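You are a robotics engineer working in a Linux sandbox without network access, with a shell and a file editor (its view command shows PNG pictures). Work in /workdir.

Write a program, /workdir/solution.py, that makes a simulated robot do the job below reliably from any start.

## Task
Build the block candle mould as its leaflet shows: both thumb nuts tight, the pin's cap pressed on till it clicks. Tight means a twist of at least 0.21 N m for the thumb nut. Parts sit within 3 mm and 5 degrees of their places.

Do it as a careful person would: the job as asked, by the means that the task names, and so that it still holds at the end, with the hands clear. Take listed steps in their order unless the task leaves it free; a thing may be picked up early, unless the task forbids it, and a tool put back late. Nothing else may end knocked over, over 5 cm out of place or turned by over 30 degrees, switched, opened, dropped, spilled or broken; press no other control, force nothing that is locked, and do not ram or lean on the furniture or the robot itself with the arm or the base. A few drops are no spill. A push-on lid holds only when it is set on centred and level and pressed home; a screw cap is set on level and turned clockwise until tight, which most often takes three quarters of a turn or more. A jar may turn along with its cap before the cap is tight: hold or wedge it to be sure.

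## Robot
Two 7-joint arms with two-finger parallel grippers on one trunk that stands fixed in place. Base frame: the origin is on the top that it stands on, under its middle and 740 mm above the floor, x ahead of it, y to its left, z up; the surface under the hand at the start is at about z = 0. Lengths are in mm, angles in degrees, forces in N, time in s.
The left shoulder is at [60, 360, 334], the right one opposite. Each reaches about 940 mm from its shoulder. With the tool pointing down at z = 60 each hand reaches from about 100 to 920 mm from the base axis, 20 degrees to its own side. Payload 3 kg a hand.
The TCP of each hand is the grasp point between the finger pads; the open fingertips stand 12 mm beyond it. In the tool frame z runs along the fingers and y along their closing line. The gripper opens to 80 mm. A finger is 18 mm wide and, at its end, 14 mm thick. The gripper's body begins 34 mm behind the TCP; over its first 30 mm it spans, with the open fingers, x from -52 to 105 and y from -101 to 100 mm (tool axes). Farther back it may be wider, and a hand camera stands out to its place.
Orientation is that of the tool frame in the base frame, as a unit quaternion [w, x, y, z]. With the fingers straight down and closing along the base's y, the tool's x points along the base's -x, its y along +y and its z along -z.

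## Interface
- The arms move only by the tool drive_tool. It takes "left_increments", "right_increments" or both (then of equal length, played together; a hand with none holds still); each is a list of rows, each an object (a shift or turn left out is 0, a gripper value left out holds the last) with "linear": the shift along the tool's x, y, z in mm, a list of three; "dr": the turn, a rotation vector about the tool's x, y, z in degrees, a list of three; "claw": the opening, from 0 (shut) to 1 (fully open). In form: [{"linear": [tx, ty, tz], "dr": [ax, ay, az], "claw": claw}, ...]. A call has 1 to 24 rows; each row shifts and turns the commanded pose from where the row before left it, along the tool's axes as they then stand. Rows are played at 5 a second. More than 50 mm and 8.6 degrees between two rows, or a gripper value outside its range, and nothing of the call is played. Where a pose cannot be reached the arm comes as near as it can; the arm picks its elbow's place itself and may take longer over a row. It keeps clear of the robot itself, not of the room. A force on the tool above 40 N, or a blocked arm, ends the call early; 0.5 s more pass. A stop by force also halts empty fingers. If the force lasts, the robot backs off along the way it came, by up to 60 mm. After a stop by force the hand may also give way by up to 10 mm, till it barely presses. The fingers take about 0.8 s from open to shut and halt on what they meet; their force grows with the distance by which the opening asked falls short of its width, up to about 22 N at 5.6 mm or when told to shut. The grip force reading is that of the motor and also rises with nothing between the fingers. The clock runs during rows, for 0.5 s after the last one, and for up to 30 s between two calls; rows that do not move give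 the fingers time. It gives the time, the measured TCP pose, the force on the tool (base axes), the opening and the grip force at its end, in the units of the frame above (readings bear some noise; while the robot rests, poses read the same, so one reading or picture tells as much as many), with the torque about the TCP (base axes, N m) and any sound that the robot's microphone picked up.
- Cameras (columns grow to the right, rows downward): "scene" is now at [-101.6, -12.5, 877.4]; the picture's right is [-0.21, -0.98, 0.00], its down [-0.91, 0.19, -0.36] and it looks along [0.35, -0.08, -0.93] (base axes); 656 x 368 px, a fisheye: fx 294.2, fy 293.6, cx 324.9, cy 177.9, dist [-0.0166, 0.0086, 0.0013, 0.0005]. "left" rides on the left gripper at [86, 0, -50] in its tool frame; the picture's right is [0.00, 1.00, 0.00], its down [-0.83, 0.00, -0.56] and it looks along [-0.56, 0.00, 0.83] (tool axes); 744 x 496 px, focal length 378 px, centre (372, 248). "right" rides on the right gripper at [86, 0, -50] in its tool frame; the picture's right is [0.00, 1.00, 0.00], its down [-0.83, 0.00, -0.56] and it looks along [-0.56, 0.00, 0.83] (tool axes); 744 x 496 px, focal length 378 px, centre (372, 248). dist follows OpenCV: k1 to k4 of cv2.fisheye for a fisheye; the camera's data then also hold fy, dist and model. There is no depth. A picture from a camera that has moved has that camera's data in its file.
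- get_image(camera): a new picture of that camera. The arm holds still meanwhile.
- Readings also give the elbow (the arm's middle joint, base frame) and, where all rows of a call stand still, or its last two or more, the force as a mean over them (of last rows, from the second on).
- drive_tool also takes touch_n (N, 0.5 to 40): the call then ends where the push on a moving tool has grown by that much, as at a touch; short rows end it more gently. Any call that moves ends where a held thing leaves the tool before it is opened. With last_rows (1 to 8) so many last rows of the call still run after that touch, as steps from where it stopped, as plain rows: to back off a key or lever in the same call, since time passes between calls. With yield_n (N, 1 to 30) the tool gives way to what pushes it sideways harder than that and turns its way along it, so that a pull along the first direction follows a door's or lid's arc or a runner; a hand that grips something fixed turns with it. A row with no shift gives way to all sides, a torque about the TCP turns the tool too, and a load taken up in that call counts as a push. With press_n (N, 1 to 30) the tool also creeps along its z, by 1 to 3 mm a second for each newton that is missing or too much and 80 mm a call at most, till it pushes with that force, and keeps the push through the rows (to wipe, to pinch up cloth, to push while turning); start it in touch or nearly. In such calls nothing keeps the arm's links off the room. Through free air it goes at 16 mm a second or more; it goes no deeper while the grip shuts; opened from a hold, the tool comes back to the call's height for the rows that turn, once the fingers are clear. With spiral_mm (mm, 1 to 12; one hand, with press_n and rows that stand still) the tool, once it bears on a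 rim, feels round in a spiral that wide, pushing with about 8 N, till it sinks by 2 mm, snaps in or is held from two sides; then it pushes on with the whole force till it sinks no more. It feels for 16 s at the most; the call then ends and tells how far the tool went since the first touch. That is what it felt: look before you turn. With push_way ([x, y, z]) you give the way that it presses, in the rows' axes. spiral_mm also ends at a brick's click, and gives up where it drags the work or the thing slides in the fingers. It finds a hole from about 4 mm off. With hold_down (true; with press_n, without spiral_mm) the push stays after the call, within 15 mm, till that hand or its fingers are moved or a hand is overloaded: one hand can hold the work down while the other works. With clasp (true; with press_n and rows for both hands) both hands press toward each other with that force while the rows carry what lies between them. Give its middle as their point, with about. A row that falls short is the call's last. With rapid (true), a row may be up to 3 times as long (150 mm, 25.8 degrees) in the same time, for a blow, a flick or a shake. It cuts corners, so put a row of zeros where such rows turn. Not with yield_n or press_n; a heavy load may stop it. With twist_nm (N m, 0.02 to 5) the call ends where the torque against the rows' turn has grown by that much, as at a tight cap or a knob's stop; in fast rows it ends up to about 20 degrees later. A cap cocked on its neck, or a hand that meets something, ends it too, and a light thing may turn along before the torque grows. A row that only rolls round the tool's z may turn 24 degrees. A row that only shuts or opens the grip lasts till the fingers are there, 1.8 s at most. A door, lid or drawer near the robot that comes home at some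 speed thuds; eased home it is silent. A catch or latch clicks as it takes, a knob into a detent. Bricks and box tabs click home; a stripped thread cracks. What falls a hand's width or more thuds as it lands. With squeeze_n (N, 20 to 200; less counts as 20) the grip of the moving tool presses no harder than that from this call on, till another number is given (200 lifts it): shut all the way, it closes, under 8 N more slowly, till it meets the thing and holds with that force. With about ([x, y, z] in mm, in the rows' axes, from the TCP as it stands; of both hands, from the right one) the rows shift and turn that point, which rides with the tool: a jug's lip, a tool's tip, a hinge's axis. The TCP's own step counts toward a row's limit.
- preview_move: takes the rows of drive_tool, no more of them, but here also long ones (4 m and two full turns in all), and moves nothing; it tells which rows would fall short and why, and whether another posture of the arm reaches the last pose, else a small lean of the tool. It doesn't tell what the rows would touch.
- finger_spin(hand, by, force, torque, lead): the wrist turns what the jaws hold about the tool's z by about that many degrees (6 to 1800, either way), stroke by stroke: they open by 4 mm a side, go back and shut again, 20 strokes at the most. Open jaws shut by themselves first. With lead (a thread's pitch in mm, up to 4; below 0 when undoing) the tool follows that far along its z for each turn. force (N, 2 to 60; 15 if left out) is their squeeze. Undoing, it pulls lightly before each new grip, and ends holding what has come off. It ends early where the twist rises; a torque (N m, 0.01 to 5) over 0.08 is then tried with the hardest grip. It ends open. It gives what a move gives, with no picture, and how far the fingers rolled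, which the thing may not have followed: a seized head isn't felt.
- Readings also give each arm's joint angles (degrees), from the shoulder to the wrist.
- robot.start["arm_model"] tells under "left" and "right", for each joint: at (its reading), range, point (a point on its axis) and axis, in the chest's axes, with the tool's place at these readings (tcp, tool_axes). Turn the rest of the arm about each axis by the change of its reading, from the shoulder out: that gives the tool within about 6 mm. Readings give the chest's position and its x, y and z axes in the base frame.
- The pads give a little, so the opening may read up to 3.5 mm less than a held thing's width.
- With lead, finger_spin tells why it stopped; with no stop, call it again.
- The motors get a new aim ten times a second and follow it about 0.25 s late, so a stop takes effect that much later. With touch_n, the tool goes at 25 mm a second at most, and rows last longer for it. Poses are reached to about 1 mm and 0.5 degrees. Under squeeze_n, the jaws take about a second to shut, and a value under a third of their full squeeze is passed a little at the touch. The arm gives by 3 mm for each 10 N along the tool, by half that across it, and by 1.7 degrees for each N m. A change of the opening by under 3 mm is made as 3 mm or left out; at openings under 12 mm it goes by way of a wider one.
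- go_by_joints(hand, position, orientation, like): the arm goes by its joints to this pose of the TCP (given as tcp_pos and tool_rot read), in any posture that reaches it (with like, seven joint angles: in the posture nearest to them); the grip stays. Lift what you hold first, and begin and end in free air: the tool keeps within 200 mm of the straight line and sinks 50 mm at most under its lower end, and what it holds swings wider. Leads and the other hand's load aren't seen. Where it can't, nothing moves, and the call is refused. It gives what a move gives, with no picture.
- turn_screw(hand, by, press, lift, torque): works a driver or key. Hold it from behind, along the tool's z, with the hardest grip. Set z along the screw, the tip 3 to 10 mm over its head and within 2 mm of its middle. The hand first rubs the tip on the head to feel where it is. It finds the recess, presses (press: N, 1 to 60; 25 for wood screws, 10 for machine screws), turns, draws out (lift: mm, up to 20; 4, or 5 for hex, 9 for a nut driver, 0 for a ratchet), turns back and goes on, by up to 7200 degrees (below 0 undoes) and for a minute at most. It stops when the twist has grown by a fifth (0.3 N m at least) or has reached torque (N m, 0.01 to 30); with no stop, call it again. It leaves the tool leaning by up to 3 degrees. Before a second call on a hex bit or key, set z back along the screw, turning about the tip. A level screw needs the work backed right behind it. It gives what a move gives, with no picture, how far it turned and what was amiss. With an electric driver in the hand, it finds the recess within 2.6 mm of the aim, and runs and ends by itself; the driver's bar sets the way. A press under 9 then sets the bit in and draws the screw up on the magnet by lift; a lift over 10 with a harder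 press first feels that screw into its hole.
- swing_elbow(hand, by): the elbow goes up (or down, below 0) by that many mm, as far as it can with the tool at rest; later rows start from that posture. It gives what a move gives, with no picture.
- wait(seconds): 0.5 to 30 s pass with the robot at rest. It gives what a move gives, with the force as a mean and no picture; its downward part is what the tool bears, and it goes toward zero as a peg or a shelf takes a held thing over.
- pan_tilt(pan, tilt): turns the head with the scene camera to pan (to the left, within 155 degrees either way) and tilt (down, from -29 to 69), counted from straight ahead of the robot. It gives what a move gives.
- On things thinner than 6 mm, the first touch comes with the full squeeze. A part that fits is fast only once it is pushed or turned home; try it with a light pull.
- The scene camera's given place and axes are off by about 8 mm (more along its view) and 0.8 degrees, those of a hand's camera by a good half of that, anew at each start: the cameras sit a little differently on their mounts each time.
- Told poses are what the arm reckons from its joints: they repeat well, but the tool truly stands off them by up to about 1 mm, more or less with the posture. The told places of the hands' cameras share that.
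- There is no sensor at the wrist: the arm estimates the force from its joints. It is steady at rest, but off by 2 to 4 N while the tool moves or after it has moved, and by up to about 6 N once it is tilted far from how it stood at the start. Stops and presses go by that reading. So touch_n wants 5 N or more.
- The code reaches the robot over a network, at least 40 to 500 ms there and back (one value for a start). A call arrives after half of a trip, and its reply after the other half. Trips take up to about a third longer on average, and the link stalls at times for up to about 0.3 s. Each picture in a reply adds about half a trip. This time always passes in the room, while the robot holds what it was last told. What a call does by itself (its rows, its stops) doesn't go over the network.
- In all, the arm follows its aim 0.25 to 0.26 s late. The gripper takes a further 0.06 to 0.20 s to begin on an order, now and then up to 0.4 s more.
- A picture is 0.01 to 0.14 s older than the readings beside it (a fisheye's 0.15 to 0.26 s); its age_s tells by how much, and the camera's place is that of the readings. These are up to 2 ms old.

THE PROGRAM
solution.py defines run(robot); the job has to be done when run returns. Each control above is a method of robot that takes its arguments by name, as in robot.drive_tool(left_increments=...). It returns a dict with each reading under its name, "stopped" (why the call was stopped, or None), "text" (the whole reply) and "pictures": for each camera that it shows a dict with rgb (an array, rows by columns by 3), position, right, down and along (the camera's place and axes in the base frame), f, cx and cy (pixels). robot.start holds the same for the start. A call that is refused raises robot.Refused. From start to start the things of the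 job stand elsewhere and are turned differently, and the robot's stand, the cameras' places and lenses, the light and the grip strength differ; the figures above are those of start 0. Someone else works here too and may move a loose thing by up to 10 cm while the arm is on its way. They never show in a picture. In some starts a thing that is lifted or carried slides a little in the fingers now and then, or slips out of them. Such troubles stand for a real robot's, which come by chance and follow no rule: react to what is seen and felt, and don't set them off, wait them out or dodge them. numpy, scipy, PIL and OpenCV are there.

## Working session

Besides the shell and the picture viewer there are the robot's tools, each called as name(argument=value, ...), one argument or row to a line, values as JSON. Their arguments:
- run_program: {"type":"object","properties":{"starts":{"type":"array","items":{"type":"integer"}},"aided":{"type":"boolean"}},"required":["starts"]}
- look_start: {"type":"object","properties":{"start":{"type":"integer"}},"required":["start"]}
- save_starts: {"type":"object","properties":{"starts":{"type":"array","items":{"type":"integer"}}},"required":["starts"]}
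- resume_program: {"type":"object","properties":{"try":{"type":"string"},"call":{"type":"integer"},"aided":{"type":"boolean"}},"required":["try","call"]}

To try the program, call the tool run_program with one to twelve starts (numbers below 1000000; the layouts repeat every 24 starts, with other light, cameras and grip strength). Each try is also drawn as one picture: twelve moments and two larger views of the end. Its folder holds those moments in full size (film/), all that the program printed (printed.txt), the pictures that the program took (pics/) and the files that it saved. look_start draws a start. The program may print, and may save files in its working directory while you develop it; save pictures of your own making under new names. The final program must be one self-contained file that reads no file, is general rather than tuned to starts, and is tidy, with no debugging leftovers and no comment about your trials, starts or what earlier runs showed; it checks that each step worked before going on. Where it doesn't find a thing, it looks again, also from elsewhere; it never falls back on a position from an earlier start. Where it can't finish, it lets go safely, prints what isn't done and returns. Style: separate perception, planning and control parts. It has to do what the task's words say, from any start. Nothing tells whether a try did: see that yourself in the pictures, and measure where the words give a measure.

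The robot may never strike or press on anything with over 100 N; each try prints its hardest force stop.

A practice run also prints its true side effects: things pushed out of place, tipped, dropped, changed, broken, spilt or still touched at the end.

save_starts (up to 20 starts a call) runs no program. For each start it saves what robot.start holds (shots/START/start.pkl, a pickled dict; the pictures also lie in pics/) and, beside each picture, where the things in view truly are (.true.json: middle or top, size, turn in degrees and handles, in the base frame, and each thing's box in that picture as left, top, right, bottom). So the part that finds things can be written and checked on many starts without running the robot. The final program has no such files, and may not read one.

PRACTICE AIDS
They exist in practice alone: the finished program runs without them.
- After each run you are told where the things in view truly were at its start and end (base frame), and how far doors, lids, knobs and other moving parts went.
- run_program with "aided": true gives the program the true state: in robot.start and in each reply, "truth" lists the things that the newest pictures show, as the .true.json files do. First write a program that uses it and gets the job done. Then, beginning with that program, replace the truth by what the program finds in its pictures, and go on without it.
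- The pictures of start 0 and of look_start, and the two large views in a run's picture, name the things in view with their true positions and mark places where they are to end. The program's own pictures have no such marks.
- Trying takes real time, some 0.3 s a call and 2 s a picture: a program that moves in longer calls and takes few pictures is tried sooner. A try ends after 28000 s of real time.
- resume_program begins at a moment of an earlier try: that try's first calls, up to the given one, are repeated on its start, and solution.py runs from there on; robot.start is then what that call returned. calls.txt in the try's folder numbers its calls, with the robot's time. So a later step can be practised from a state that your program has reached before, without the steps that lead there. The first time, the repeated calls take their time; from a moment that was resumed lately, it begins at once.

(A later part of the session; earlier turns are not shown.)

```bash
cd /workdir; L=runs/062_start127/log.txt; n=$(grep -n "The nut is no longer" $L | head -1 | cut -d: -f1); sed -n "$((n-25)),\$p" $L | grep -v "   track\|image" | cut -c1-200 | head -150
```

```text
  sits [ 1.17 -0.9   0.17  0.05  0.43  0.18]
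=== checkpoint 11 call 629
MOVE nut left at [ 0.  0. 15.] lean 0 drop 0 cost 3.4 to [ 189.38 -165.11  131.27] base
630 1058s drive l 2  p [ 272.2 -122.4  330.1] z [0.19 0.09] F [-0.1 -0.6 -1.6] M [ 0.05  0.06 -0.16] w 43.3   
631 1060s go_by l 0  p [ 208.4 -339.6  397.8] z [ 0.14 -0.23] F [ 0.   0.2 -0.5] M [ 0.04  0.09 -0.31] w 43.3 [ 38  29  53  85 -33  65 -90]  
632 1062s go_by l 0  p [ 235.  -362.8  330.5] z [ 0.06 -0.25] F [ 0.4 -0.3  0.8] M [ 0.06  0.23 -0.08] w 43.3 [  29   51   71   82  -54   68 -101]  
633 1062s drive l 1  p [ 234.3 -362.9  330.1] z [ 0.06 -0.25] F [-0.8 -0.2  1.4] M [ 0.1   0.14 -0.02] w 43.3   
634 preview_move every row is in reach
636 1068s drive l 22  p [ 236.8 -363.2   80.1] z [ 0.06 -0.25] F [-0.2 -0.6  1.7] M [-0.02  0.2  -0.02] w 43.3 [ 34  68  56  86 -71  48 -92]  
638 1070s drive l 5  p [ 236.1 -363.3   38.1] z [ 0.01 -0.  ] F [0.2 0.1 0.4] M [ 0.02  0.08 -0.1 ] w 43.3   
640 1072s drive l 8 {'touch_n': 9} p [ 235.8 -363.8   13.2] z [-0. -0.] F [-0.8 -0.3  1.9] M [ 0.06  0.07 -0.03] w 43.3 [  44   77   54   68  -62   63 -102]  
641 1074s drive l 2  p [ 235.8 -363.8   13.1] z [-0. -0.] F [-0.8 -0.2  1.8] M [ 0.06  0.07 -0.03] w 25.4   
  gripped 25.4
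642 1076s drive l 6  p [ 236.6 -363.2   41.1] z [-0. -0.] F [ 0.1  0.2 -2.9] M [ 0.07  0.11 -0.26] w 25.4   
643 1077s drive l 5  p [ 234.4 -363.    76.3] z [ 0.05 -0.23] F [ 0.6 -0.5 -0.6] M [ 0.09  0.03 -0.08] w 0.0  stopped in row 4 (left hand): the held thing left the tool; the commanded pose is now the 
## Trouble: the left hand was stopped: stopped in row 4 (left hand): the held thing left the tool; the commanded pose is now the measured one.
## The nut is no longer in the fingers.
644 1078s drive l 2  p [ 234.9 -362.4   80.2] z [ 0.06 -0.25] F [ 0.6 -0.6  0.2] M [0.09 0.08 0.01] w 0.0   
645 1081s drive l 14  p [ 235.6 -360.7  330.5] z [ 0.06 -0.26] F [ 0.9 -1.7 -1. ] M [ 0.17 -0.04 -0.16] w 0.0 [  28   51   72   82  -55   67 -100]  
646 1084s go_by l 0  p [463.9  18.4 428.4] z [0.27 0.42] F [-0.3  0.8 -1.1] M [ 0.2  -0.25 -0.22] w 0.0 [ 12  -2  38 108 -27  84 -50]  
647 1086s go_by l 0  p [299.4 360.4 539.8] z [ 0.01 -0.  ] F [-0.3 -0.4 -0.2] M [ 0.13  0.   -0.17] w 0.0 [  0 -54   0 132   0 102   0]  
648 1087s go_by r 0  p [ 390.3 -429.   509.4] z [-0.56 -0.01] F [ 0.6 -0.4  0.7] M [-0.1  -0.11  0.14] w 34.3 [ -4 -16  -4 108  -6 122  -9]  
649 1088s drive r 1  p [ 390.2 -429.1  509.3] z [-0.56 -0.  ] F [ 0.9 -0.4  0.4] M [-0.17 -0.01  0.21] w 34.3   
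651 1090s go_by r 0  p [389.8 -59.  509.5] z [-0.56 -0.  ] F [ 1.3 -3.4  1.4] M [ 0.19 -0.18 -0.26] w 34.3 [  1  -2  31  94  20 116  36]  
652 1091s drive r 1  p [390.1 -59.2 509.5] z [-0.56  0.  ] F [ 0.9 -3.3  1.4] M [ 0.25 -0.13 -0.11] w 34.3   
654 1094s go_by r 0  p [ 274.7 -363.1  309.2] z [-0.56  0.01] F [ 1.9 -1.8  1. ] M [0.06 0.23 0.04] w 34.3 [  1 -36  -2 154   0  96   1]  
655 1095s drive r 1  p [ 275.1 -362.7  309.5] z [-0.56  0.01] F [ 1.8 -1.9  1.2] M [0.06 0.21 0.03] w 34.3   
657 1097s go_by r 0  p [ 383.5 -365.   274. ] z [-0.82  0.01] F [ 1.5 -1.   2.1] M [-0.35  0.02 -0.05] w 34.3 [-25   2  24 128   0 105   1]  
658 1098s drive r 1  p [ 383.3 -365.   274.1] z [-0.82  0.01] F [ 1.5 -1.1  2.1] M [-0.34  0.04 -0.04] w 34.3   
660 1100s go_by r 0  p [ 303.5 -344.2  338. ] z [-0.56 -0.45] F [1.7 0.5 2.7] M [ 0.13 -0.23 -0.12] w 34.3 [ 17 -26   1 145 -15 104  -8]  
661 1102s go_by r 0  p [ 248.6 -324.5  309.7] z [-0.2  -0.53] F [ 2.  -0.9  0. ] M [-0.03  0.14 -0.14] w 34.3 [ 57 -54 -21 162 -29 103 -18]  
662 1103s drive r 1  p [ 248.6 -324.6  309.7] z [-0.2  -0.53] F [ 1.9 -1.  -0.1] M [-0.04  0.12 -0.12] w 34.3   
664 1106s go_by r 0  p [ 201.9 -362.1  333.2] z [-0.52  0.01] F [ 0.9 -2.1 -0.1] M [ 0.17 -0.08  0.04] w 34.3 [ -8 -57   6 162   2 106  -4]  
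665 1108s go_by r 0  p [ 247.7 -401.5  309.8] z [-0.18  0.53] F [ 0.4 -1.5  1.9] M [ 0.02  0.18 -0.01] w 34.3 [-72 -59  32 161  34 109   9]  
666 1109s drive r 1  p [ 247.6 -401.4  309.8] z [-0.18  0.53] F [ 0.4 -1.5  1.8] M [ 0.01  0.17 -0.01] w 34.3   
  SEEK nut [ 260.7 -375.9   19.   107.4   95.4   43. ] 0.85 None [0.65, 0.66, 0.67, 0.85]
## The nut is found 34 mm from where it was thought to be, tilted by 135 degrees.
MOVE nut right at [-0.    9.54 -2.01] lean 90 drop 0 cost 9.9 to [ 190.51 -163.4   131.43] base
668 1127s drive r 2  p [ 247.6 -401.4  309.8] z [-0.18  0.53] F [ 0.4 -1.5  1.8] M [ 0.01  0.18 -0.01] w 43.3   
669 1130s go_by r 0  p [ 266.1 -376.7  330. ] z [-0.71  0.11] F [ 0.7 -2.2  0.3] M [ 0.06 -0.06 -0.11] w 43.3 [ -8 -29   2 148   2 107  -4]  
670 1131s drive r 1  p [ 266.  -376.7  330.1] z [-0.71  0.11] F [ 0.7 -2.3  0.2] M [ 0.06 -0.06 -0.1 ] w 43.3   
671 preview_move every row is in reach
673 1136s drive r 21  p [ 264.8 -378.1   91.8] z [-0.71  0.11] F [-0.8 -0.4  0.4] M [ 0.04 -0.03 -0.03] w 43.3 [ -8   4   2 159   2  63  -4]  
675 1138s drive r 5  p [ 266.2 -376.9   52.5] z [-0.71  0.11] F [-0.8  0.4  1.6] M [-0.24 -0.11  0.27] w 43.3   
677 1140s drive r 8 {'touch_n': 9} p [ 265.7 -376.8   28.2] z [-0.71  0.11] F [ 0.8 -0.5  1.1] M [-0.06 -0.01  0.17] w 43.3 [ -8  18   2 157   2  51  -4]  
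678 1142s drive r 2  p [ 265.7 -376.8   28.2] z [-0.71  0.11] F [ 1.  -0.4  1.4] M [-0.05  0.02  0.17] w 25.0   
  gripped 25.0
679 1144s drive r 6  p [ 265.1 -376.8   52.2] z [-0.71  0.11] F [ 1.8 -2.4 -0.4] M [ 0.04 -0.01 -0.35] w 25.0   
680 1145s drive r 5  p [ 265.4 -376.9   92.7] z [-0.71  0.11] F [ 0.9 -1.   0.9] M [-0.19 -0.14 -0.03] w 25.0   
681 1148s drive r 13  p [ 265.4 -376.2  330.1] z [-0.71  0.11] F [-0.5 -0.6  0.5] M [-0.05 -0.2  -0.18] w 25.0 [ -7 -29   1 148   2 107  -3]  
## Trouble: there is no free way for the right arm.
MOVE nut right at [-0.    9.54 -2.01] lean 90 drop 0 cost 0.6 to [380.  20.   0.] None
683 1155s go_by r 0  p [373.8  27.1 329.9] z [ 0. -0.] F [-0.5 -1.8 -1.3] M [ 0.2   0.01 -0.16] w 25.0 [ 48  -8   3 128   0  60  96]  
684 1156s drive r 1  p [374.   26.7 329.9] z [ 0. -0.] F [-0.4 -1.8 -1.2] M [ 0.2   0.03 -0.17] w 25.0   
685 preview_move every row is in reach
686 1161s drive r 22  p [373.3  26.5  78. ] z [ 0. -0.] F [ 1.3 -1.7  0.5] M [0.03 0.31 0.09] w 25.0 [ 50  19   1 137  -1  23  97]  
687 1163s drive r 5  p [372.6  26.3  38. ] z [-0. -0.] F [ 0.4 -0.4  0.1] M [-0.06 -0.01 -0.1 ] w 25.0   
688 1165s drive r 6 {'touch_n': 7} p [373.1  27.3  23.4] z [ 0. -0.] F [ 0.4 -2.4  2.8] M [0.   0.08 0.11] w 25.0   
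689 1165s drive r 1  p [372.5  26.9  23.4] z [ 0. -0.] F [ 0.9 -1.3  0.1] M [ 0.01  0.08 -0.04] w 25.0   
690 1167s drive r 2  p [372.6  26.9  23.4] z [ 0. -0.] F [ 1.2 -1.2  0.5] M [0.07 0.   0.14] w 35.1   
691 1168s drive r 4  p [372.5  26.9  38.6] z [ 0. -0.] F [ 1.3 -1.7  0.4] M [ 0.15  0.05 -0.06] w 35.1   
692 1170s drive r 5  p [372.6  26.6  78.8] z [0.   0.01] F [ 1.4 -0.8  0.4] M [ 0.16  0.18 -0.08] w 35.1   
693 1173s drive r 14  p [374.3  26.8 329.3] z [-0.  0.] F [ 0.9 -2.6 -0.5] M [ 0.13  0.15 -0.02] w 35.1 [ 48  -8   3 128   1  60  95]  
694 1176s go_by r 0  p [406.3  51.9 309.4] z [-0.35 -0.42] F [ 1.5 -0.6 -0.8] M [-0.02  0.03  0.04] w 35.1 [ 44  22   8  90  -2 102   2]  
695 1177s drive r 1  p [406.2  51.9 309.5] z [-0.35 -0.43] F [ 1.4 -0.6 -0.5] M [-0.02  0.03  0.03] w 35.1   
697 1179s go_by r 0  p [418.7 -47.9 302.6] z [ 0.1  -0.18] F [-0.9 -1.1  0. ] M [ 0.23 -0.04  0.12] w 35.1 [ 36  -9   8 133 -12  60 -69]  
698 1180s drive r 1  p [418.5 -47.9 302.3] z [ 0.1  -0.18] F [-0.9 -1.3 -0.2] M [0.08 0.05 0.11] w 35.1   
700 1184s go_by r 0  p [306.7  47.5 302.9] z [-0.19  0.07] F [ 0.4 -2.1  0.4] M [ 0.1   0.05 -0.21] w 35.1 [ 56  -9  -1 133  13  60  68]  
701 1185s drive r 1  p [306.8  47.5 302.9] z [-0.19  0.07] F [ 0.3 -2.   0.4] M [ 0.1   0.02 -0.2 ] w 35.1   
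703 1188s go_by r 0  p [316.2 -55.4 296.9] z [-0.09 -0.1 ] F [-0.4 -1.7  1.2] M [ 0.06 -0.02  0.13] w 35.1 [ 54 -19  -4 143  -1  64   1]  
704 1188s drive r 1  p [316.2 -55.3 296.8] z [-0.09 -0.11] F [-0.4 -1.7  1.1] M [0.07 0.   0.13] w 35.1   
  SEEK nut [375.6  24.9  12.6  85.   34.   35. ] 0.93 None [0.57, 0.59, 0.81, 0.93]
## The nut is found 1 mm from where it was thought to be, tilted by 90 degrees.
MOVE nut right at [-0.   0.   7.7] lean 90 drop 0 cost 7.3 to [ 189.35 -163.89  131.42] base
706 1207s drive r 2  p [316.2 -55.3 296.8] z [-0.09 -0.11] F [-0.4 -1.6  1.1] M [ 0.07 -0.03  0.17] w 43.3   
707 1210s go_by r 0  p [380.9  19.4 330.1] z [0.01 0.01] F [ 1.1 -0.7  0.2] M [-0.07  0.26  0.09] w 43.3 [ 52  -9  -2 129   0  59 -84]  
708 1211s drive r 1  p [380.9  19.4 330. ] z [0.01 0.01] F [ 1.  -0.9  0. ] M [-0.04  0.24  0.09] w 43.3   
709 preview_move every row is in reach
711 1216s drive r 23  p [380.8  19.3  77. ] z [0.01 0.01] F [ 1.8 -1.2  1. ] M [0.18 0.29 0.14] w 43.3 [ 50  19   0 138   0  22 -84]  
713 1218s drive r 5  p [380.5  18.6  38.9] z [0.01 0.01] F [ 2.3 -2.6  0.4] M [0.36 0.24 0.24] w 43.3   
715 1221s drive r 8 {'touch_n': 9} p [380.2  19.7  14. ] z [0.01 0.01] F [ 1.6 -3.8  1.2] M [0.26 0.12 0.18] w 43.3 [ 49  29   0 136  -1  15 -84]  
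716 1222s drive r 2  p [380.3  19.7  14. ] z [0.01 0.01] F [ 1.7 -3.7  1.1] M [0.27 0.1  0.19] w 25.4   
  gripped 25.4
717 1224s drive r 6  p [380.3  19.6  37.4] z [0.01 0.01] F [ 1.5 -3.1  0.5] M [ 0.27  0.1  -0.08] w 25.4   
718 1226s drive r 5  p [379.7  19.4  78.6] z [0.01 0.01] F [ 0.  -3.2 -0.5] M [ 0.26  0.09 -0.22] w 25.4   
719 1229s drive r 14  p [378.9  20.2 329.7] z [ 0.01 -0.  ] F [ 0.6 -2.2 -0.6] M [ 0.06  0.23 -0.11] w 25.4 [ 46  -9   4 129   0  59 -84]  
## Trouble: there is no free way for the right arm.
MOVE nut right at [-0.   0.   7.7] lean 90 drop 0 cost 9.3 to [ 189.35 -163.89  131.42] base
## Trouble: there is no free way for the right arm.
MOVE nut right at [-0.   0.   7.7] lean 90 drop 0 cost 10.5 to [ 189.35 -163.89  131.42] base
## Trouble: there is no free way for the right arm.
MOVE nut right at [-0.   0.   7.7] lean 90 drop 0 cost 12.0 to [ 189.35 -163.89  131.42] base
## Trouble: there is no free way for the right arm.
MOVE nut right at [-0.   0.   7.7] lean 90 drop 0 cost 18.5 to [ 189.35 -163.89  131.42] base
## Trouble: there is no free way for the right arm.
## Trouble: neither arm has a way to take the nut to its place.
721 1239s go_by r 0  p [ 390.4 -429.4  510. ] z [-0.56  0.  ] F [ 1.2 -1.4  0.2] M [ 0.08  0.12 -0.09] w 25.4 [ -4 -16  -4 108  -6 122  -9]  
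722 1240s drive r 1  p [ 390.5 -429.4  509.8] z [-0.56  0.  ] F [ 1.2 -1.5  0.4] M [ 0.05  0.09 -0.09] w 25.4   
724 1243s go_by r 0  p [390.6 -58.9 510.1] z [-0.56  0.  ] F [ 0.7 -2.6 -0.8] M [ 0.12 -0.09 -0.22] w 25.4 [  3  -2  29  94  20 116  36]  
725 1243s drive r 1  p [390.6 -59.  510. ] z [-0.56 -0.  ] F [ 0.6 -2.6 -0.8] M [ 0.14 -0.09 -0.21] w 25.4   
## Trouble: neither arm has a way to take the nut to its place.
727 1248s go_by r 0  p [ 390.6 -428.6  509.2] z [-0.56 -0.  ] F [-1. -1. -1.] M [ 0.03 -0.07 -0.03] w 25.4 [ -5 -16  -2 108  -6 122  -9]  
728 1249s drive r 1  p [ 390.8 -429.5  510.3] z [-0.56 -0.  ] F [-0.5 -0.8 -1.1] M [-0.09 -0.11 -0.1 ] w 25.4   
730 1252s go_by r 0  p [390.  -59.  509.7] z [-0.56  0.  ] F [ 0.8 -3.  -0.7] M [ 0.03  0.08 -0.22] w 25.4 [  2  -2  30  94  20 116  36]  
731 1252s drive r 1  p [390.5 -59.1 510. ] z [-0.56 -0.  ] F [ 1.  -2.8 -0.8] M [ 0.01  0.09 -0.24] w 25.4   
MOVE nut right at [-0.   0.   7.7] lean 90 drop 0 cost 0.2 to [330.72 -93.92 131.02] base
733 1256s go_by r 0  p [331.2 -94.2 330.2] z [-0.32 -0.95] F [ 2.8  0.6 -0.2] M [-0.1   0.   -0.13] w 25.4 [ 56  25   0 102 -23 140 -18]  
734 1257s drive r 1  p [330.4 -94.3 330.2] z [-0.32 -0.95] F [ 2.8  0.4 -0.3] M [-0.16 -0.07 -0.21] w 25.4   
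735 preview_move every row is in reach
737 1260s drive r 12  p [330.9 -93.6 199.9] z [-0.32 -0.95] F [2.9 1.5 0.8] M [-0.31 -0.12 -0.05] w 25.4 [ 55  38   0 103 -20 127 -12]  
  SLID [-0.97  0.15  0.19 -0.    0.16 -0.02]
739 1263s drive r 8  p [329.  -94.9 161.3] z [-0.32 -0.95] F [4.6 1.5 0.3] M [-0.3  -0.14 -0.15] w 25.4 [ 55  42   1 102 -19 124 -11]  
741 1265s drive r 3  p [329.9 -95.6 150.9] z [-0.32 -0.95] F [4.9 2.4 0.5] M [-0.33 -0.05 -0.19] w 25.4   
743 1267s drive r 4  p [328.9 -94.7 146.8] z [-0.32 -0.95] F [5.6 1.5 0. ] M [-0.28 -0.02 -0.34] w 25.4   
744 1269s drive r 5  p [329.  -94.7 146.6] z [-0.33 -0.94] F [ 5.5  1.2 -0.5] M [-0.24  0.04 -0.3 ] w 25.4   
745 1270s drive r 5  p [328.8 -95.  146.5] z [-0.32 -0.95] F [5.  2.8 0.6] M [-0.15 -0.01 -0.26] w 25.4   
746 1272s drive r 3  p [328.9 -94.7 141.1] z [-0.32 -0.95] F [4.6 2.5 1.1] M [-0.22 -0.23 -0.18] w 25.4   
  probe short 0.4
747 1273s drive r 4 {'touch_n': 7} p [329.6 -94.2 138.4] z [-0.32 -0.95] F [4.2 2.3 2.7] M [-0.1  -0.21  0.02] w 25.4  stopped in row 3 (right hand): the force on the tool changed by as much as was as
  down -0.3
748 1274s drive r 2  p [329.4 -95.2 138.4] z [-0.32 -0.95] F [4.1 2.1 2.7] M [-0.15 -0.2  -0.11] w 35.1   
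749 1276s drive r 5  p [329.4 -95.5 160.6] z [-0.32 -0.95] F [4.2 1.9 1.6] M [-0.18 -0.06 -0.46] w 35.1   
750 1277s drive r 5  p [329.3 -93.5 200.7] z [-0.32 -0.95] F [3.2 0.8 1.3] M [-0.16 -0.11 -0.31] w 35.1   
752 1280s drive r 8  p [330.4 -94.1 330.1] z [-0.32 -0.95] F [2.3 0.9 1. ] M [-0.23 -0.14 -0.05] w 35.1 [ 55  25   1 102 -23 140 -18]  
  sits [-0. -0.  0.  0. -0. -0.]
=== checkpoint 13 call 753
ACCESS right 0 0.1
754 1282s drive r 2  p [330.4 -94.  329.9] z [-0.32 -0.95] F [2.3 1.  0.9] M [-0.22 -0.09 -0.04] w 35.1   
755 1284s go_by r 0  p [ 323.2 -111.7  306.1] z [-0.27 -0.66] F [3. 0. 0.] M [ 0.02  0.18 -0.18] w 35.1 [ 48  -2   2 126 -12 101 -33]  
756 1286s go_by r 0  p [329.4 -95.9 330.2] z [-0. -0.] F [ 0.8 -1.4  1.4] M [ 0.06  0.13 -0.14] w 35.1 [ 47 -30  -3 149  -2  62 -48]  
757 1286s drive r 1  p [329.5 -95.7 330.2] z [-0. -0.] F [ 0.8 -1.4  1.3] M [ 0.03  0.13 -0.12] w 35.1   
758 preview_move every row is in reach
760 1290s drive r 12  p [329.8 -94.6 208.9] z [-0. -0.] F [ 0.3 -1.9  1.2] M [0.1  0.06 0.17] w 35.1 [ 47 -18  -3 158  -1  40 -48]  
762 1292s drive r 5  p [328.8 -94.1 170.3] z [0. 0.] F [ 0.1 -2.9 -0.2] M [0.27 0.17 0.13] w 35.1   
764 1294s drive r 9 {'touch_n': 9} p [329.1 -94.8 140. ] z [0. 0.] F [ 0.6 -2.   0.1] M [ 0.15  0.14 -0.01] w 35.1 [ 47  -6  -3 160  -1  25 -49]  
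  gauge 6.45 0
765 1297s drive r 9  p [328.9 -94.8 139.8] z [0. 0.] F [-1.2 -3.   3.9] M [0.22 0.01 0.12] w 26.9 [ 41  -6   4 160   1  25  10]  
  stroke {} None 26.9 5 60
766 1300s drive r 9  p [328.8 -94.9 139.6] z [-0.  0.] F [ 0.9 -1.2  1.6] M [ 0.09  0.07 -0.06] w 35.1 [ 45  -6  -1 160   0  26 -49]  
767 1302s drive r 9  p [329.  -94.8 139.5] z [ 0. -0.] F [-0.9 -3.5  2.6] M [ 0.16 -0.14  0.17] w 25.4 [ 40  -6   5 160   1  26  10]  
  stroke {} None 25.4 4 60
768 1305s drive r 9  p [329.1 -94.9 140. ] z [0. 0.] F [-0.2 -1.4  0.4] M [ 0.12  0.02 -0.08] w 35.5 [ 44  -6   1 160   0  26 -50]  
769 1308s drive r 9  p [328.9 -94.8 139.7] z [ 0. -0.] F [-1.4 -3.6  3.1] M [ 0.27 -0.07  0.1 ] w 26.9 [ 38  -6   7 160   1  26  10]  
  stroke {} None 26.9 5 60
770 1310s drive r 9  p [329.  -95.  139.6] z [0. 0.] F [-0.8 -2.1  1.6] M [ 0.11 -0.09  0.  ] w 35.9 [ 42  -6   2 160   0  26 -50]  
771 1313s drive r 9  p [328.9 -95.  139.3] z [0. 0.] F [-0.8 -0.1  1.2] M [ 0.01  0.05 -0.04] w 26.5 [ 37  -6   8 160   2  26   9]  
  stroke {} None 26.5 1 60
772 1316s drive r 9  p [328.8 -94.9 139.6] z [0.01 0.  ] F [-0.2 -2.4  1.7] M [ 0.01 -0.09 -0.12] w 35.9 [ 41  -6   4 161   0  25 -50]  
773 1318s drive r 9  p [329.  -95.  139.4] z [ 0.01 -0.  ] F [ 0.  -2.   0.9] M [ 0.16 -0.01  0.  ] w 25.4 [ 36  -6  10 160   2  26  10]  
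  stroke {} None 25.4 2 60
```

```bash
cd /workdir && wc -l src/* && cat src/80_job*
```

```text
   176 src/10_geometry.py
   379 src/20_kit.py
   485 src/30_perception.py
   152 src/40_arm_model.py
   519 src/50_planner.py
   322 src/60_control.py
   289 src/70_lookout.py
   454 src/80_job.py
  2776 total


# ================================================================================================
# The job
# ================================================================================================

TIGHT = 0.21  # N m
PATIENCE = 9.0  # the effort after which a step is given up; each try counts 0.3, and its trouble more
GRIP_PUSH = 23.0  # the hardest push on the cap through the grip; the fingers slip on it beyond that


class Builder:
    """Goes through the leaflet's steps, checks each, and tries again where one did not work."""

    def __init__(self, robot, start):
        self.link, self.scene, self.arms = Link(robot), Scene(), {}
        for side in ARM_COSTS:
            model = ArmModel(start['arm_model'][side], np.array(start['chest position']))
            told_mount = inverse(tool_pose(start, side)) @ camera_pose(start['pictures'][side])
            self.arms[side] = Arm(self.link, side, model, told_mount)
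        self.planner = Planner(self.scene, {side: arm.model for side, arm in self.arms.items()})
        self.pilot = Pilot(self.arms, self.planner)
        self.lookout = Lookout(self.scene, self.planner, self.pilot)
        self.seats, self.effort, self.upset = [], Counter(), False

    @property
    def grip(self):
        return next((arm.grip for arm in self.arms.values() if arm.grip), None)

    def build(self):
        if not self.seats:
            self.pilot.begin()
            self.lookout.survey()
            self.seats = leaflet_steps(*self.scene.all_of(BASE))
            checkpoint(self, 'survey')
        make_room = functools.partial(self.make_room, self.planner.elbow_room(self.seats[0].on))
        for chore in (make_room, self.clear_the_way) * (not self.seats[0].part):
            with contextlib.suppress(GivenUp):
                while not self.attempt(chore):
                    pass
        while seat := self.next_seat():
            self.attempt(self.advance, seat)
            checkpoint(self, seat)

    def next_seat(self):
        """The seat that is due, or None. Both nuts go on their studs before either is tightened."""
        due = [seat for seat in self.seats if not seat.done and not self.can_wait(seat)]
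        return min(due, key=lambda seat: (seat.kind is not due[0].kind, bool(seat.part)), default=None)

    def can_wait(self, seat):
        """Whether a nut has been tried so often that the rest of the job is better done without it."""
        return seat.kind is NUT and self.effort[self.advance, seat] > PATIENCE

    def attempt(self, action, *arguments):
        """Makes one try at something, or else the look round that trouble has called for. Gives whether it is done.

        A way that the robot refused is just planned anew.
        """
        task = action, *arguments
        if self.effort[task] > PATIENCE:
            raise GivenUp('one step has failed too often')
        try:
            if self.upset:
                self.recover()
                return False
            self.effort[task] += 0.3
            action(*arguments)
            return True
        except Trouble as trouble:
            print(f'Trouble: {trouble}.')
            if self.pilot.route:
                self.planner.refused += [self.pilot.route] * trouble.blame
            self.effort[task] += trouble.weight or 0.3 * self.upset
            self.upset |= not isinstance(trouble, Refusal)
            return False

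    def recover(self):
        """Takes the hand clear, finds whatever has moved or fallen, and notes which seats have lost their parts."""
        self.withdraw()
        self.lookout.look_round(self.seats)
        for seat in self.seats:
            if seat.part and seat.misfit(seat.part) > 2:
                print(f'The {seat.kind.name} is no longer in its place.')
                seat.part, seat.fast = None, False
        self.upset = False

    def withdraw(self):
        for arm in self.arms.values():
            if arm.has_lost_part:
                thing, arm.grip = arm.grip.thing, None
                print(f'The {thing.kind.name} is no longer in the fingers.')
                thing.put(upright(*arm.tool[:2, 3]))
                thing.astray = True
                self.scene.things.append(thing)
        self.pilot.leave()

    def wind_up(self):
        """Sets down what is still in a hand, parks the arms, and tells what isn't done."""
        for step in (self.withdraw, self.put_away, self.withdraw, self.pilot.park):
            try:
                step()
            except Trouble as trouble:
                print(f'Trouble: {trouble}.')
        undone = [f'the {seat.kind.name} is not {"fast" if seat.part else "in its place"}'
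                  for seat in self.seats if not seat.done] if self.seats else ['nothing is built']
        print(f'Not done: {", ".join(undone)}.' if undone else 'The mould is built.')

    def clear_the_way(self):
        """Moves the small parts that the mould would shut in, or that lie too near the robot for their last move."""
        for kind in (NUT, CAP):
            seats = [seat for seat in self.seats if seat.kind is kind]
            filled = self.seats[:self.seats.index(seats[0])]
            for thing in [self.grip.thing] if self.grip else self.scene.all_of(kind):
                if thing.kind is kind and (self.grip or not self.planner.direct(thing, seats, None, filled)):
                    move = self.planner.relay(thing, seats, self.grip, filled)
                    if move:
                        self.carry_out(move)

    def advance(self, seat):
        """Does the next thing toward having a part in a seat, and fast."""
        if self.grip and (seat.part or self.grip.thing.kind is not seat.kind):
            self.put_away()
        elif seat.part:
            (self.tighten if seat.kind is NUT else self.push_home)(seat)
        elif not self.accept(seat):
            self.bring_nearer(seat)
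            self.accept(seat)

    def spare(self, kind):
        return [thing for thing in self.scene.all_of(kind) if all(thing is not seat.part for seat in self.seats)]

    def accept(self, seat):
        """Counts a seat as filled if the pictures have shown a part well in it."""
        for thing in self.spare(seat.kind):
            if seat.misfit(thing) <= 1:
                seat.part, thing.place, thing.on = thing, inverse(seat.on.pose) @ thing.anchor, seat.on
        return seat.part is not None

    def bring_nearer(self, seat):
        """Moves a part to a seat or toward it: the one in the hand, else one that is out of place, else any."""
        spare = [self.grip.thing] if self.grip else self.spare(seat.kind)
        loose = [thing for thing in spare if not self.grip and not thing.on]
        strays = [thing for thing in spare if thing.fallen or apart(thing.pose, seat.pose) < 30
                  or thing in loose and not self.planner.can_take(thing, self.scene.clutter(thing))]
        for things in (strays, [thing for thing in spare if thing not in strays]):
            move = self.planner.move(things, [seat], self.grip)
            if move:
                return self.carry_out(move)
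            if any(self.drag_out(thing) or self.rake_out(thing) for thing in things if thing in loose):
                self.effort[self.advance, seat] += 1
                return
        if not self.seats[0].part and not self.grip:
            self.make_room(self.planner.elbow_room(seat.on, 360))
        raise NoWay(f'neither arm has a way to take the {seat.kind.name} to its place')

    def drag_out(self, thing):
        """Slides a part that no hand can take into the open with the fingertips. Gives whether there was a way."""
        step, access = self.planner.drag(thing) or (None, None)
        if access:
            log('DRAG', thing.kind.name, thing.middle.round(), step.round())
            arm, _, _ = self.reach(thing, access)
            self.track_down(thing, arm.drag(step))
        return bool(access)

    def rake_out(self, thing):
        """Pushes a part into the open with the bar, while that can still be had. Gives whether there was a way."""
        bar, = self.scene.all_of(BAR)
        move = None if thing is bar or any(seat.fast for seat in self.seats) else self.planner.rake(thing, bar)
        if move is None:
            return False
        for seat in self.seats[::-1]:
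            if seat.part and seat.kind is NUT:
                nut, seat.part = seat.part, None
                return self.lay_aside(nut) or self.rake_out(thing)
            if seat.part is bar:
                seat.part = None
        log('RAKE', thing.kind.name, thing.middle.round(), move.seat.sweep.round())
        arm = self.ready(move.bring.side)
        self.fetch(arm, move)
        self.pilot.enter(move.bring)
        arm.glide(move.bring.above)
        self.lookout.confirm([arm.look()], thing)
        behind = move.seat.pose @ move.twin @ inverse(arm.grip.pose)
        arm.glide(shift(z=18) @ behind)
        arm.glide(behind, pace=4, touch_n=9)
        arm.drive(along(move.seat.sweep)(behind), touch_n=15)
        thing.put(shift(*(arm.tool - behind)[:2, 3] - 4 * unit(move.seat.sweep[:2])) @ thing.pose)
        self.pilot.leave()
        return True

    def track_down(self, thing, step=(0, 0, 0)):
        """Takes the hand away from a part that has slid by about a step or toppled, and looks where it is."""
        thing.put(shift(*step) @ thing.pose)
        thing.astray = True
        self.pilot.leave()
        self.lookout.hunt(thing, self.seats)

    def put_away(self):
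        """Sets down the part in the hand, if there is one."""
        if self.grip:
            self.lay_aside(self.grip.thing)

    def lay_aside(self, thing):
        planner = self.planner
        move = (planner.direct(thing, planner.free_spots(thing), self.grip)
                or planner.direct(thing, planner.bare_spots(thing), self.grip) or planner.tip_over(thing, self.grip))
        if move is None:
            raise NoWay(f'there is no place to set the {thing.kind.name} down')
        self.carry_out(move)

    def carry_out(self, move):
        log('MOVE', move.thing.kind.name, move.bring.side, 'at', move.hold.pose[:3, 3], 'lean', round(tilt_of(move.hold.pose @ FINGERS_DOWN)),
            'drop', move.drop, 'cost', round(move.cost, 1), 'to', move.seat.pose[:3, 3], move.seat.on and move.seat.on.kind.name)
        arm = self.ready(move.bring.side)
        if not arm.grip:
            self.fetch(arm, move)
            if arm.grip.hold is not move.hold:
                return self.carry_out(self.planner.move([move.thing], [move.seat], arm.grip) or move)
        self.pilot.enter(move.bring)
        if move.seat.on:
            self.fit_in(arm, move)
        else:
            self.set_down(arm, move)
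        self.let_go(arm, move)

    def ready(self, side):
        """An arm, with its camera calibrated on the nearer of the large things."""
        arm = self.arms[side]
        if not arm.calibrated:
            large = self.scene.all_of(BASE) + self.scene.all_of(RACK)
            self.lookout.calibrate(arm, min(large, key=lambda thing: apart(thing.pose, shift(*arm.model.shoulder))))
        return arm

    def come_down(self, arm, route, thing):
        """Takes the open hand down a route to a thing, and follows the thing in pictures on the way."""
        planned, views = inverse(thing.pose), []
        for pose in (route.above, route.lifted, route.work):
            views.append(arm.look())
            self.lookout.confirm(views, thing)
            aim = shift(*(thing.pose @ planned @ pose)[:3, 3] - pose[:3, 3]) @ pose
            if thing.kind.period:
                aim = turned_like(aim, yaw_of(thing.pose @ planned))
            if pose is route.work:
                arm.glide(aim, pace=4, touch_n=9)
            else:
                arm.glide(aim)
        return views

    def fetch(self, arm, move):
        thing = move.thing
        arm.open(opening_for(move.hold, True))
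        self.pilot.enter(move.fetch)
        self.come_down(arm, move.fetch, thing)
        arm.shut()
        log('  gripped', arm.opening)
        if abs(arm.opening - move.hold.width + 1.3) > 2.8:
            width = arm.opening
            arm.open(opening_for(move.hold, True))
            raise Trouble(f'the fingers closed to {width:.0f} mm on the {thing.kind.name}')
        held = inverse(arm.tool) @ thing.pose
        if thing.kind is NUT and thing.on:
            Wrench(arm, thing.pose, opening_for(move.hold, False)).undo()
        arm.grip = Grip(arm.side, thing, move.hold, held, arm.opening)
        self.scene.things.remove(thing)
        self.pilot.leave()
        arm.look()

    def hover(self, arm, move):
        """Brings a part over its seat by sight. Gives the tool's pose with the part in the seat."""
        seat, route, views, aside = move.seat, move.bring, [arm.look()], []
        marks = [seat.on, *(guide.part for guide in seat.guides)]

        def home():
            pose = arm.grip.pose
            if not seat.kind.period:
                pose = pose @ turn(z=yaw_of(inverse(route.work @ pose) @ seat.pose @ move.twin))
            return seat.mouth @ move.twin @ inverse(pose)

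        self.lookout.confirm(views, *marks)
        if marks[-1].kind is PIN:  # the part hides the pin's tip, so the hand looks past it from both sides
            arm.glide(route.above)
            for step in (28, -28):
                arm.drive([*between(arm.tool, route.above @ shift(y=step), 10), route.above @ shift(y=step)])
                aside.append(arm.look())
        for height in (None, seat.depth + 15, seat.depth + 6):
            arm.glide(route.above if height is None else shift(z=height) @ home(), pace=12 if height is None else 6)
            views = [*views[-2:], arm.look()]
            self.lookout.confirm([*aside, *views], *marks)
        return home()

    def fit_in(self, arm, move):
        """Leads a part into its seat, feeling for the way in if it is held up, and down to its place."""
        seat, home, clicks = move.seat, self.hover(arm, move), self.link.clicks
        corners, level = seat.kind.shape.corners, home[2, 3]
        foot = carry(arm.grip.pose @ inverse(move.twin), corners[corners[:, 2] < 4.5] * bool(seat.kind.period))
        arm.glide(shift(z=seat.depth + 1.5) @ home, pace=2)
        arm.approach(shift(z=seat.depth + 1.5) @ home, foot)
        self.probe(arm, level + max(seat.depth - 4.5, -0.5), 3.5 if seat.kind is CAP else 2.5)
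        if seat.kind is BAR:  # it has taken the pin's tip, and now goes over the studs
            over_studs = seat.pose @ inverse(seat.mouth) @ home
            arm.drive(between(arm.tool, shift(z=arm.tool[2, 3] - level) @ over_studs, 1))
            self.probe(arm, level + seat.depth - 10.5, 2.5)
        for force in (7, 12):
            arm.sink(level + (move.drop or -3), 3 if move.drop > 5 else 1.5, touch_n=force)
            left = arm.tool[2, 3] - level - move.drop
            log('  down', round(left, 1))
            if left <= (3.5 if seat.kind is CAP else 2):
                break
        else:
            arm.grip.stops += 1
            if arm.grip.stops < 2 or seat.kind not in RACKED:  # else it is let go, and the pictures tell how it sits
                raise Trouble(f'the {seat.kind.name} stopped {left:.0f} mm above its place')
        if seat.kind is CAP:
            if self.link.clicks == clicks:
                arm.press(level - 2.5, GRIP_PUSH)
            seat.fast = self.link.clicks > clicks

    @staticmethod
    def probe(arm, height, reach):
        """Takes a part through the mouth of its seat, and feels round for it if the part is held up."""
        short = arm.sink(height)
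        log('  probe short', round(short, 1))
        if short > 1.8:
            before = arm.tool  # dev
            arm.feel(reach, 8)
            log('  SPIRAL', as_step(inverse(before) @ arm.tool))
            if arm.tool[2, 3] - height > 2.5:
                raise Trouble(f'the {arm.grip.thing.kind.name} is held up at the mouth of its place')

    def set_down(self, arm, move):
        route = move.bring
        arm.glide(route.above)
        arm.glide(route.lifted)
        arm.sink(route.work[2, 3] - 1, 3, touch_n=7)

    def let_go(self, arm, move):
        thing, seat = move.thing, move.seat
        arm.open(opening_for(move.hold, False))
        arm.grip = None
        thing.put(seat.mouth, seat.on)
        self.scene.things.append(thing)
        if seat.on and thing.kind is BAR:  # a step on the studs can hold it up
            arm.jog()
        if seat.tilt is not None:  # it comes to rest by itself
            return self.track_down(thing)
        self.look_back(arm, thing)
        log('  sits', as_step(inverse(seat.pose) @ thing.pose))

    def look_back(self, arm, thing):
        """Takes the hand away, and checks from two heights how a thing was left. Gives the pictures."""
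        try:
            self.pilot.leave('above')
            views = [arm.look()]
            self.pilot.leave()
            views.insert(0, arm.look())
            self.lookout.confirm(views, thing)
        except Trouble:
            thing.astray = True
            raise
        for pin in self.scene.all_of(PIN):
            if thing.kind in RACKED and thing.on and pin.on is thing.on:
                self.lookout.confirm_upright(views, pin)
        return views

    def reach(self, part, access):
        """Takes a hand to a part that stays on its ground. Gives the arm, its opening and its latest pictures."""
        if access is None:
            raise NoWay(f'neither arm has room to work on the {part.kind.name}')
        hold, route = access
        log('ACCESS', route.side, round(tilt_of(hold.pose @ FINGERS_DOWN)), round(route.cost, 1))
        arm, opening = self.ready(route.side), opening_for(hold, False) if hold.width else 0
        arm.open(opening)
        self.pilot.enter(route)
        return arm, opening, self.come_down(arm, route, part.on or part)

    def make_room(self, places):
        """Slides the empty base to the best of some places that a hand can take it to, in as many grips as needed."""
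        base = self.seats[0].on
        for step in (np.subtract(place, (*base.pose[:2, 3], 0)) for place in places):
            if np.linalg.norm(step) < 7:
                return
            access = self.planner.access(base, base.pose, BASE.holds, along(step))
            if access:
                self.slide(base, step, access)
                return self.make_room(places)

    def slide(self, base, step, access):
        arm, opening, _ = self.reach(base, access)
        arm.shut()
        log('  gripped', arm.opening, step)
        before = base.pose
        base.put(shift(*arm.haul(step)) @ before)
        arm.open(opening)
        self.look_back(arm, base)
        if (base.pose - before)[:3, 3] @ unit(step) < 3:
            raise Trouble('the base did not slide')

    def wrench(self, seat, angle):
        """Takes a hand to a nut that sits on its stud, for strokes through an angle."""
        access = self.planner.access(seat.part, shift(z=-THREAD) @ seat.pose, NUT.holds,
                                     lambda work: stroke_poses(seat.pose, work, angle)[1:])
        arm, opening, views = self.reach(seat.part, access)
        self.lookout.gauge(views, seat)
        return Wrench(arm, seat.pose, opening)

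    def tighten(self, seat):
        """Screws down a nut, and checks its twist, its height and how many strokes it took."""
        wrench = self.wrench(seat, STROKE)
        felt = wrench.tighten(seat, TIGHT + 0.04)
        gap = self.lookout.gauge(self.look_back(wrench.arm, seat.on), seat)
        if felt and seat.strokes < 0.76 * STROKES and self.effort[self.free_bar] < 2:
            return self.free_bar()
        if gap > 3 or not felt:
            raise Trouble(f'a nut stands {gap:.1f} mm over the bar and {"took" if felt else "did not take"} its twist')
        seat.fast = True

    def free_bar(self):
        """Eases the nuts and jogs the bar down off the step on the studs."""
        print('A nut has come to bear too soon.')
        self.effort[self.free_bar] += 1
        for seat in self.seats:
            if seat.part and seat.strokes:
                wrench, seat.fast = self.wrench(seat, -STROKE), False
                for _ in range(3):
                    wrench.stroke(-STROKE)
                    seat.strokes -= 1
                self.pilot.leave()
        bar, = self.scene.all_of(BAR)
        arm, _, _ = self.reach(bar, self.planner.access(bar, bar.pose, BAR.holds))
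        arm.jog()
        self.pilot.leave()

    def push_home(self, seat):
        """Presses with the shut fingers on a cap that sits on the pin, till it clicks."""
        clicks = self.link.clicks
        arm, _, _ = self.reach(seat.part, self.planner.access(seat.part, seat.part.pose, CAP_PUSHES))
        level = arm.tool[2, 3] - 4
        arm.sink(level - 1)
        arm.press(level - 4, 36)
        self.pilot.leave()
        seat.fast = self.link.clicks > clicks
        if not seat.fast:
            raise Trouble('the cap did not click')


def run(robot):
    builder = Builder(robot, robot.start)
    try:
        builder.build()
    except (Impasse, Trouble) as reason:
        print(f'Giving up: {reason}.')
    except (ArithmeticError, LookupError, ValueError) as error:
        print(f'Giving up: a reckoning failed with {error!r}.')
    builder.wind_up()
```

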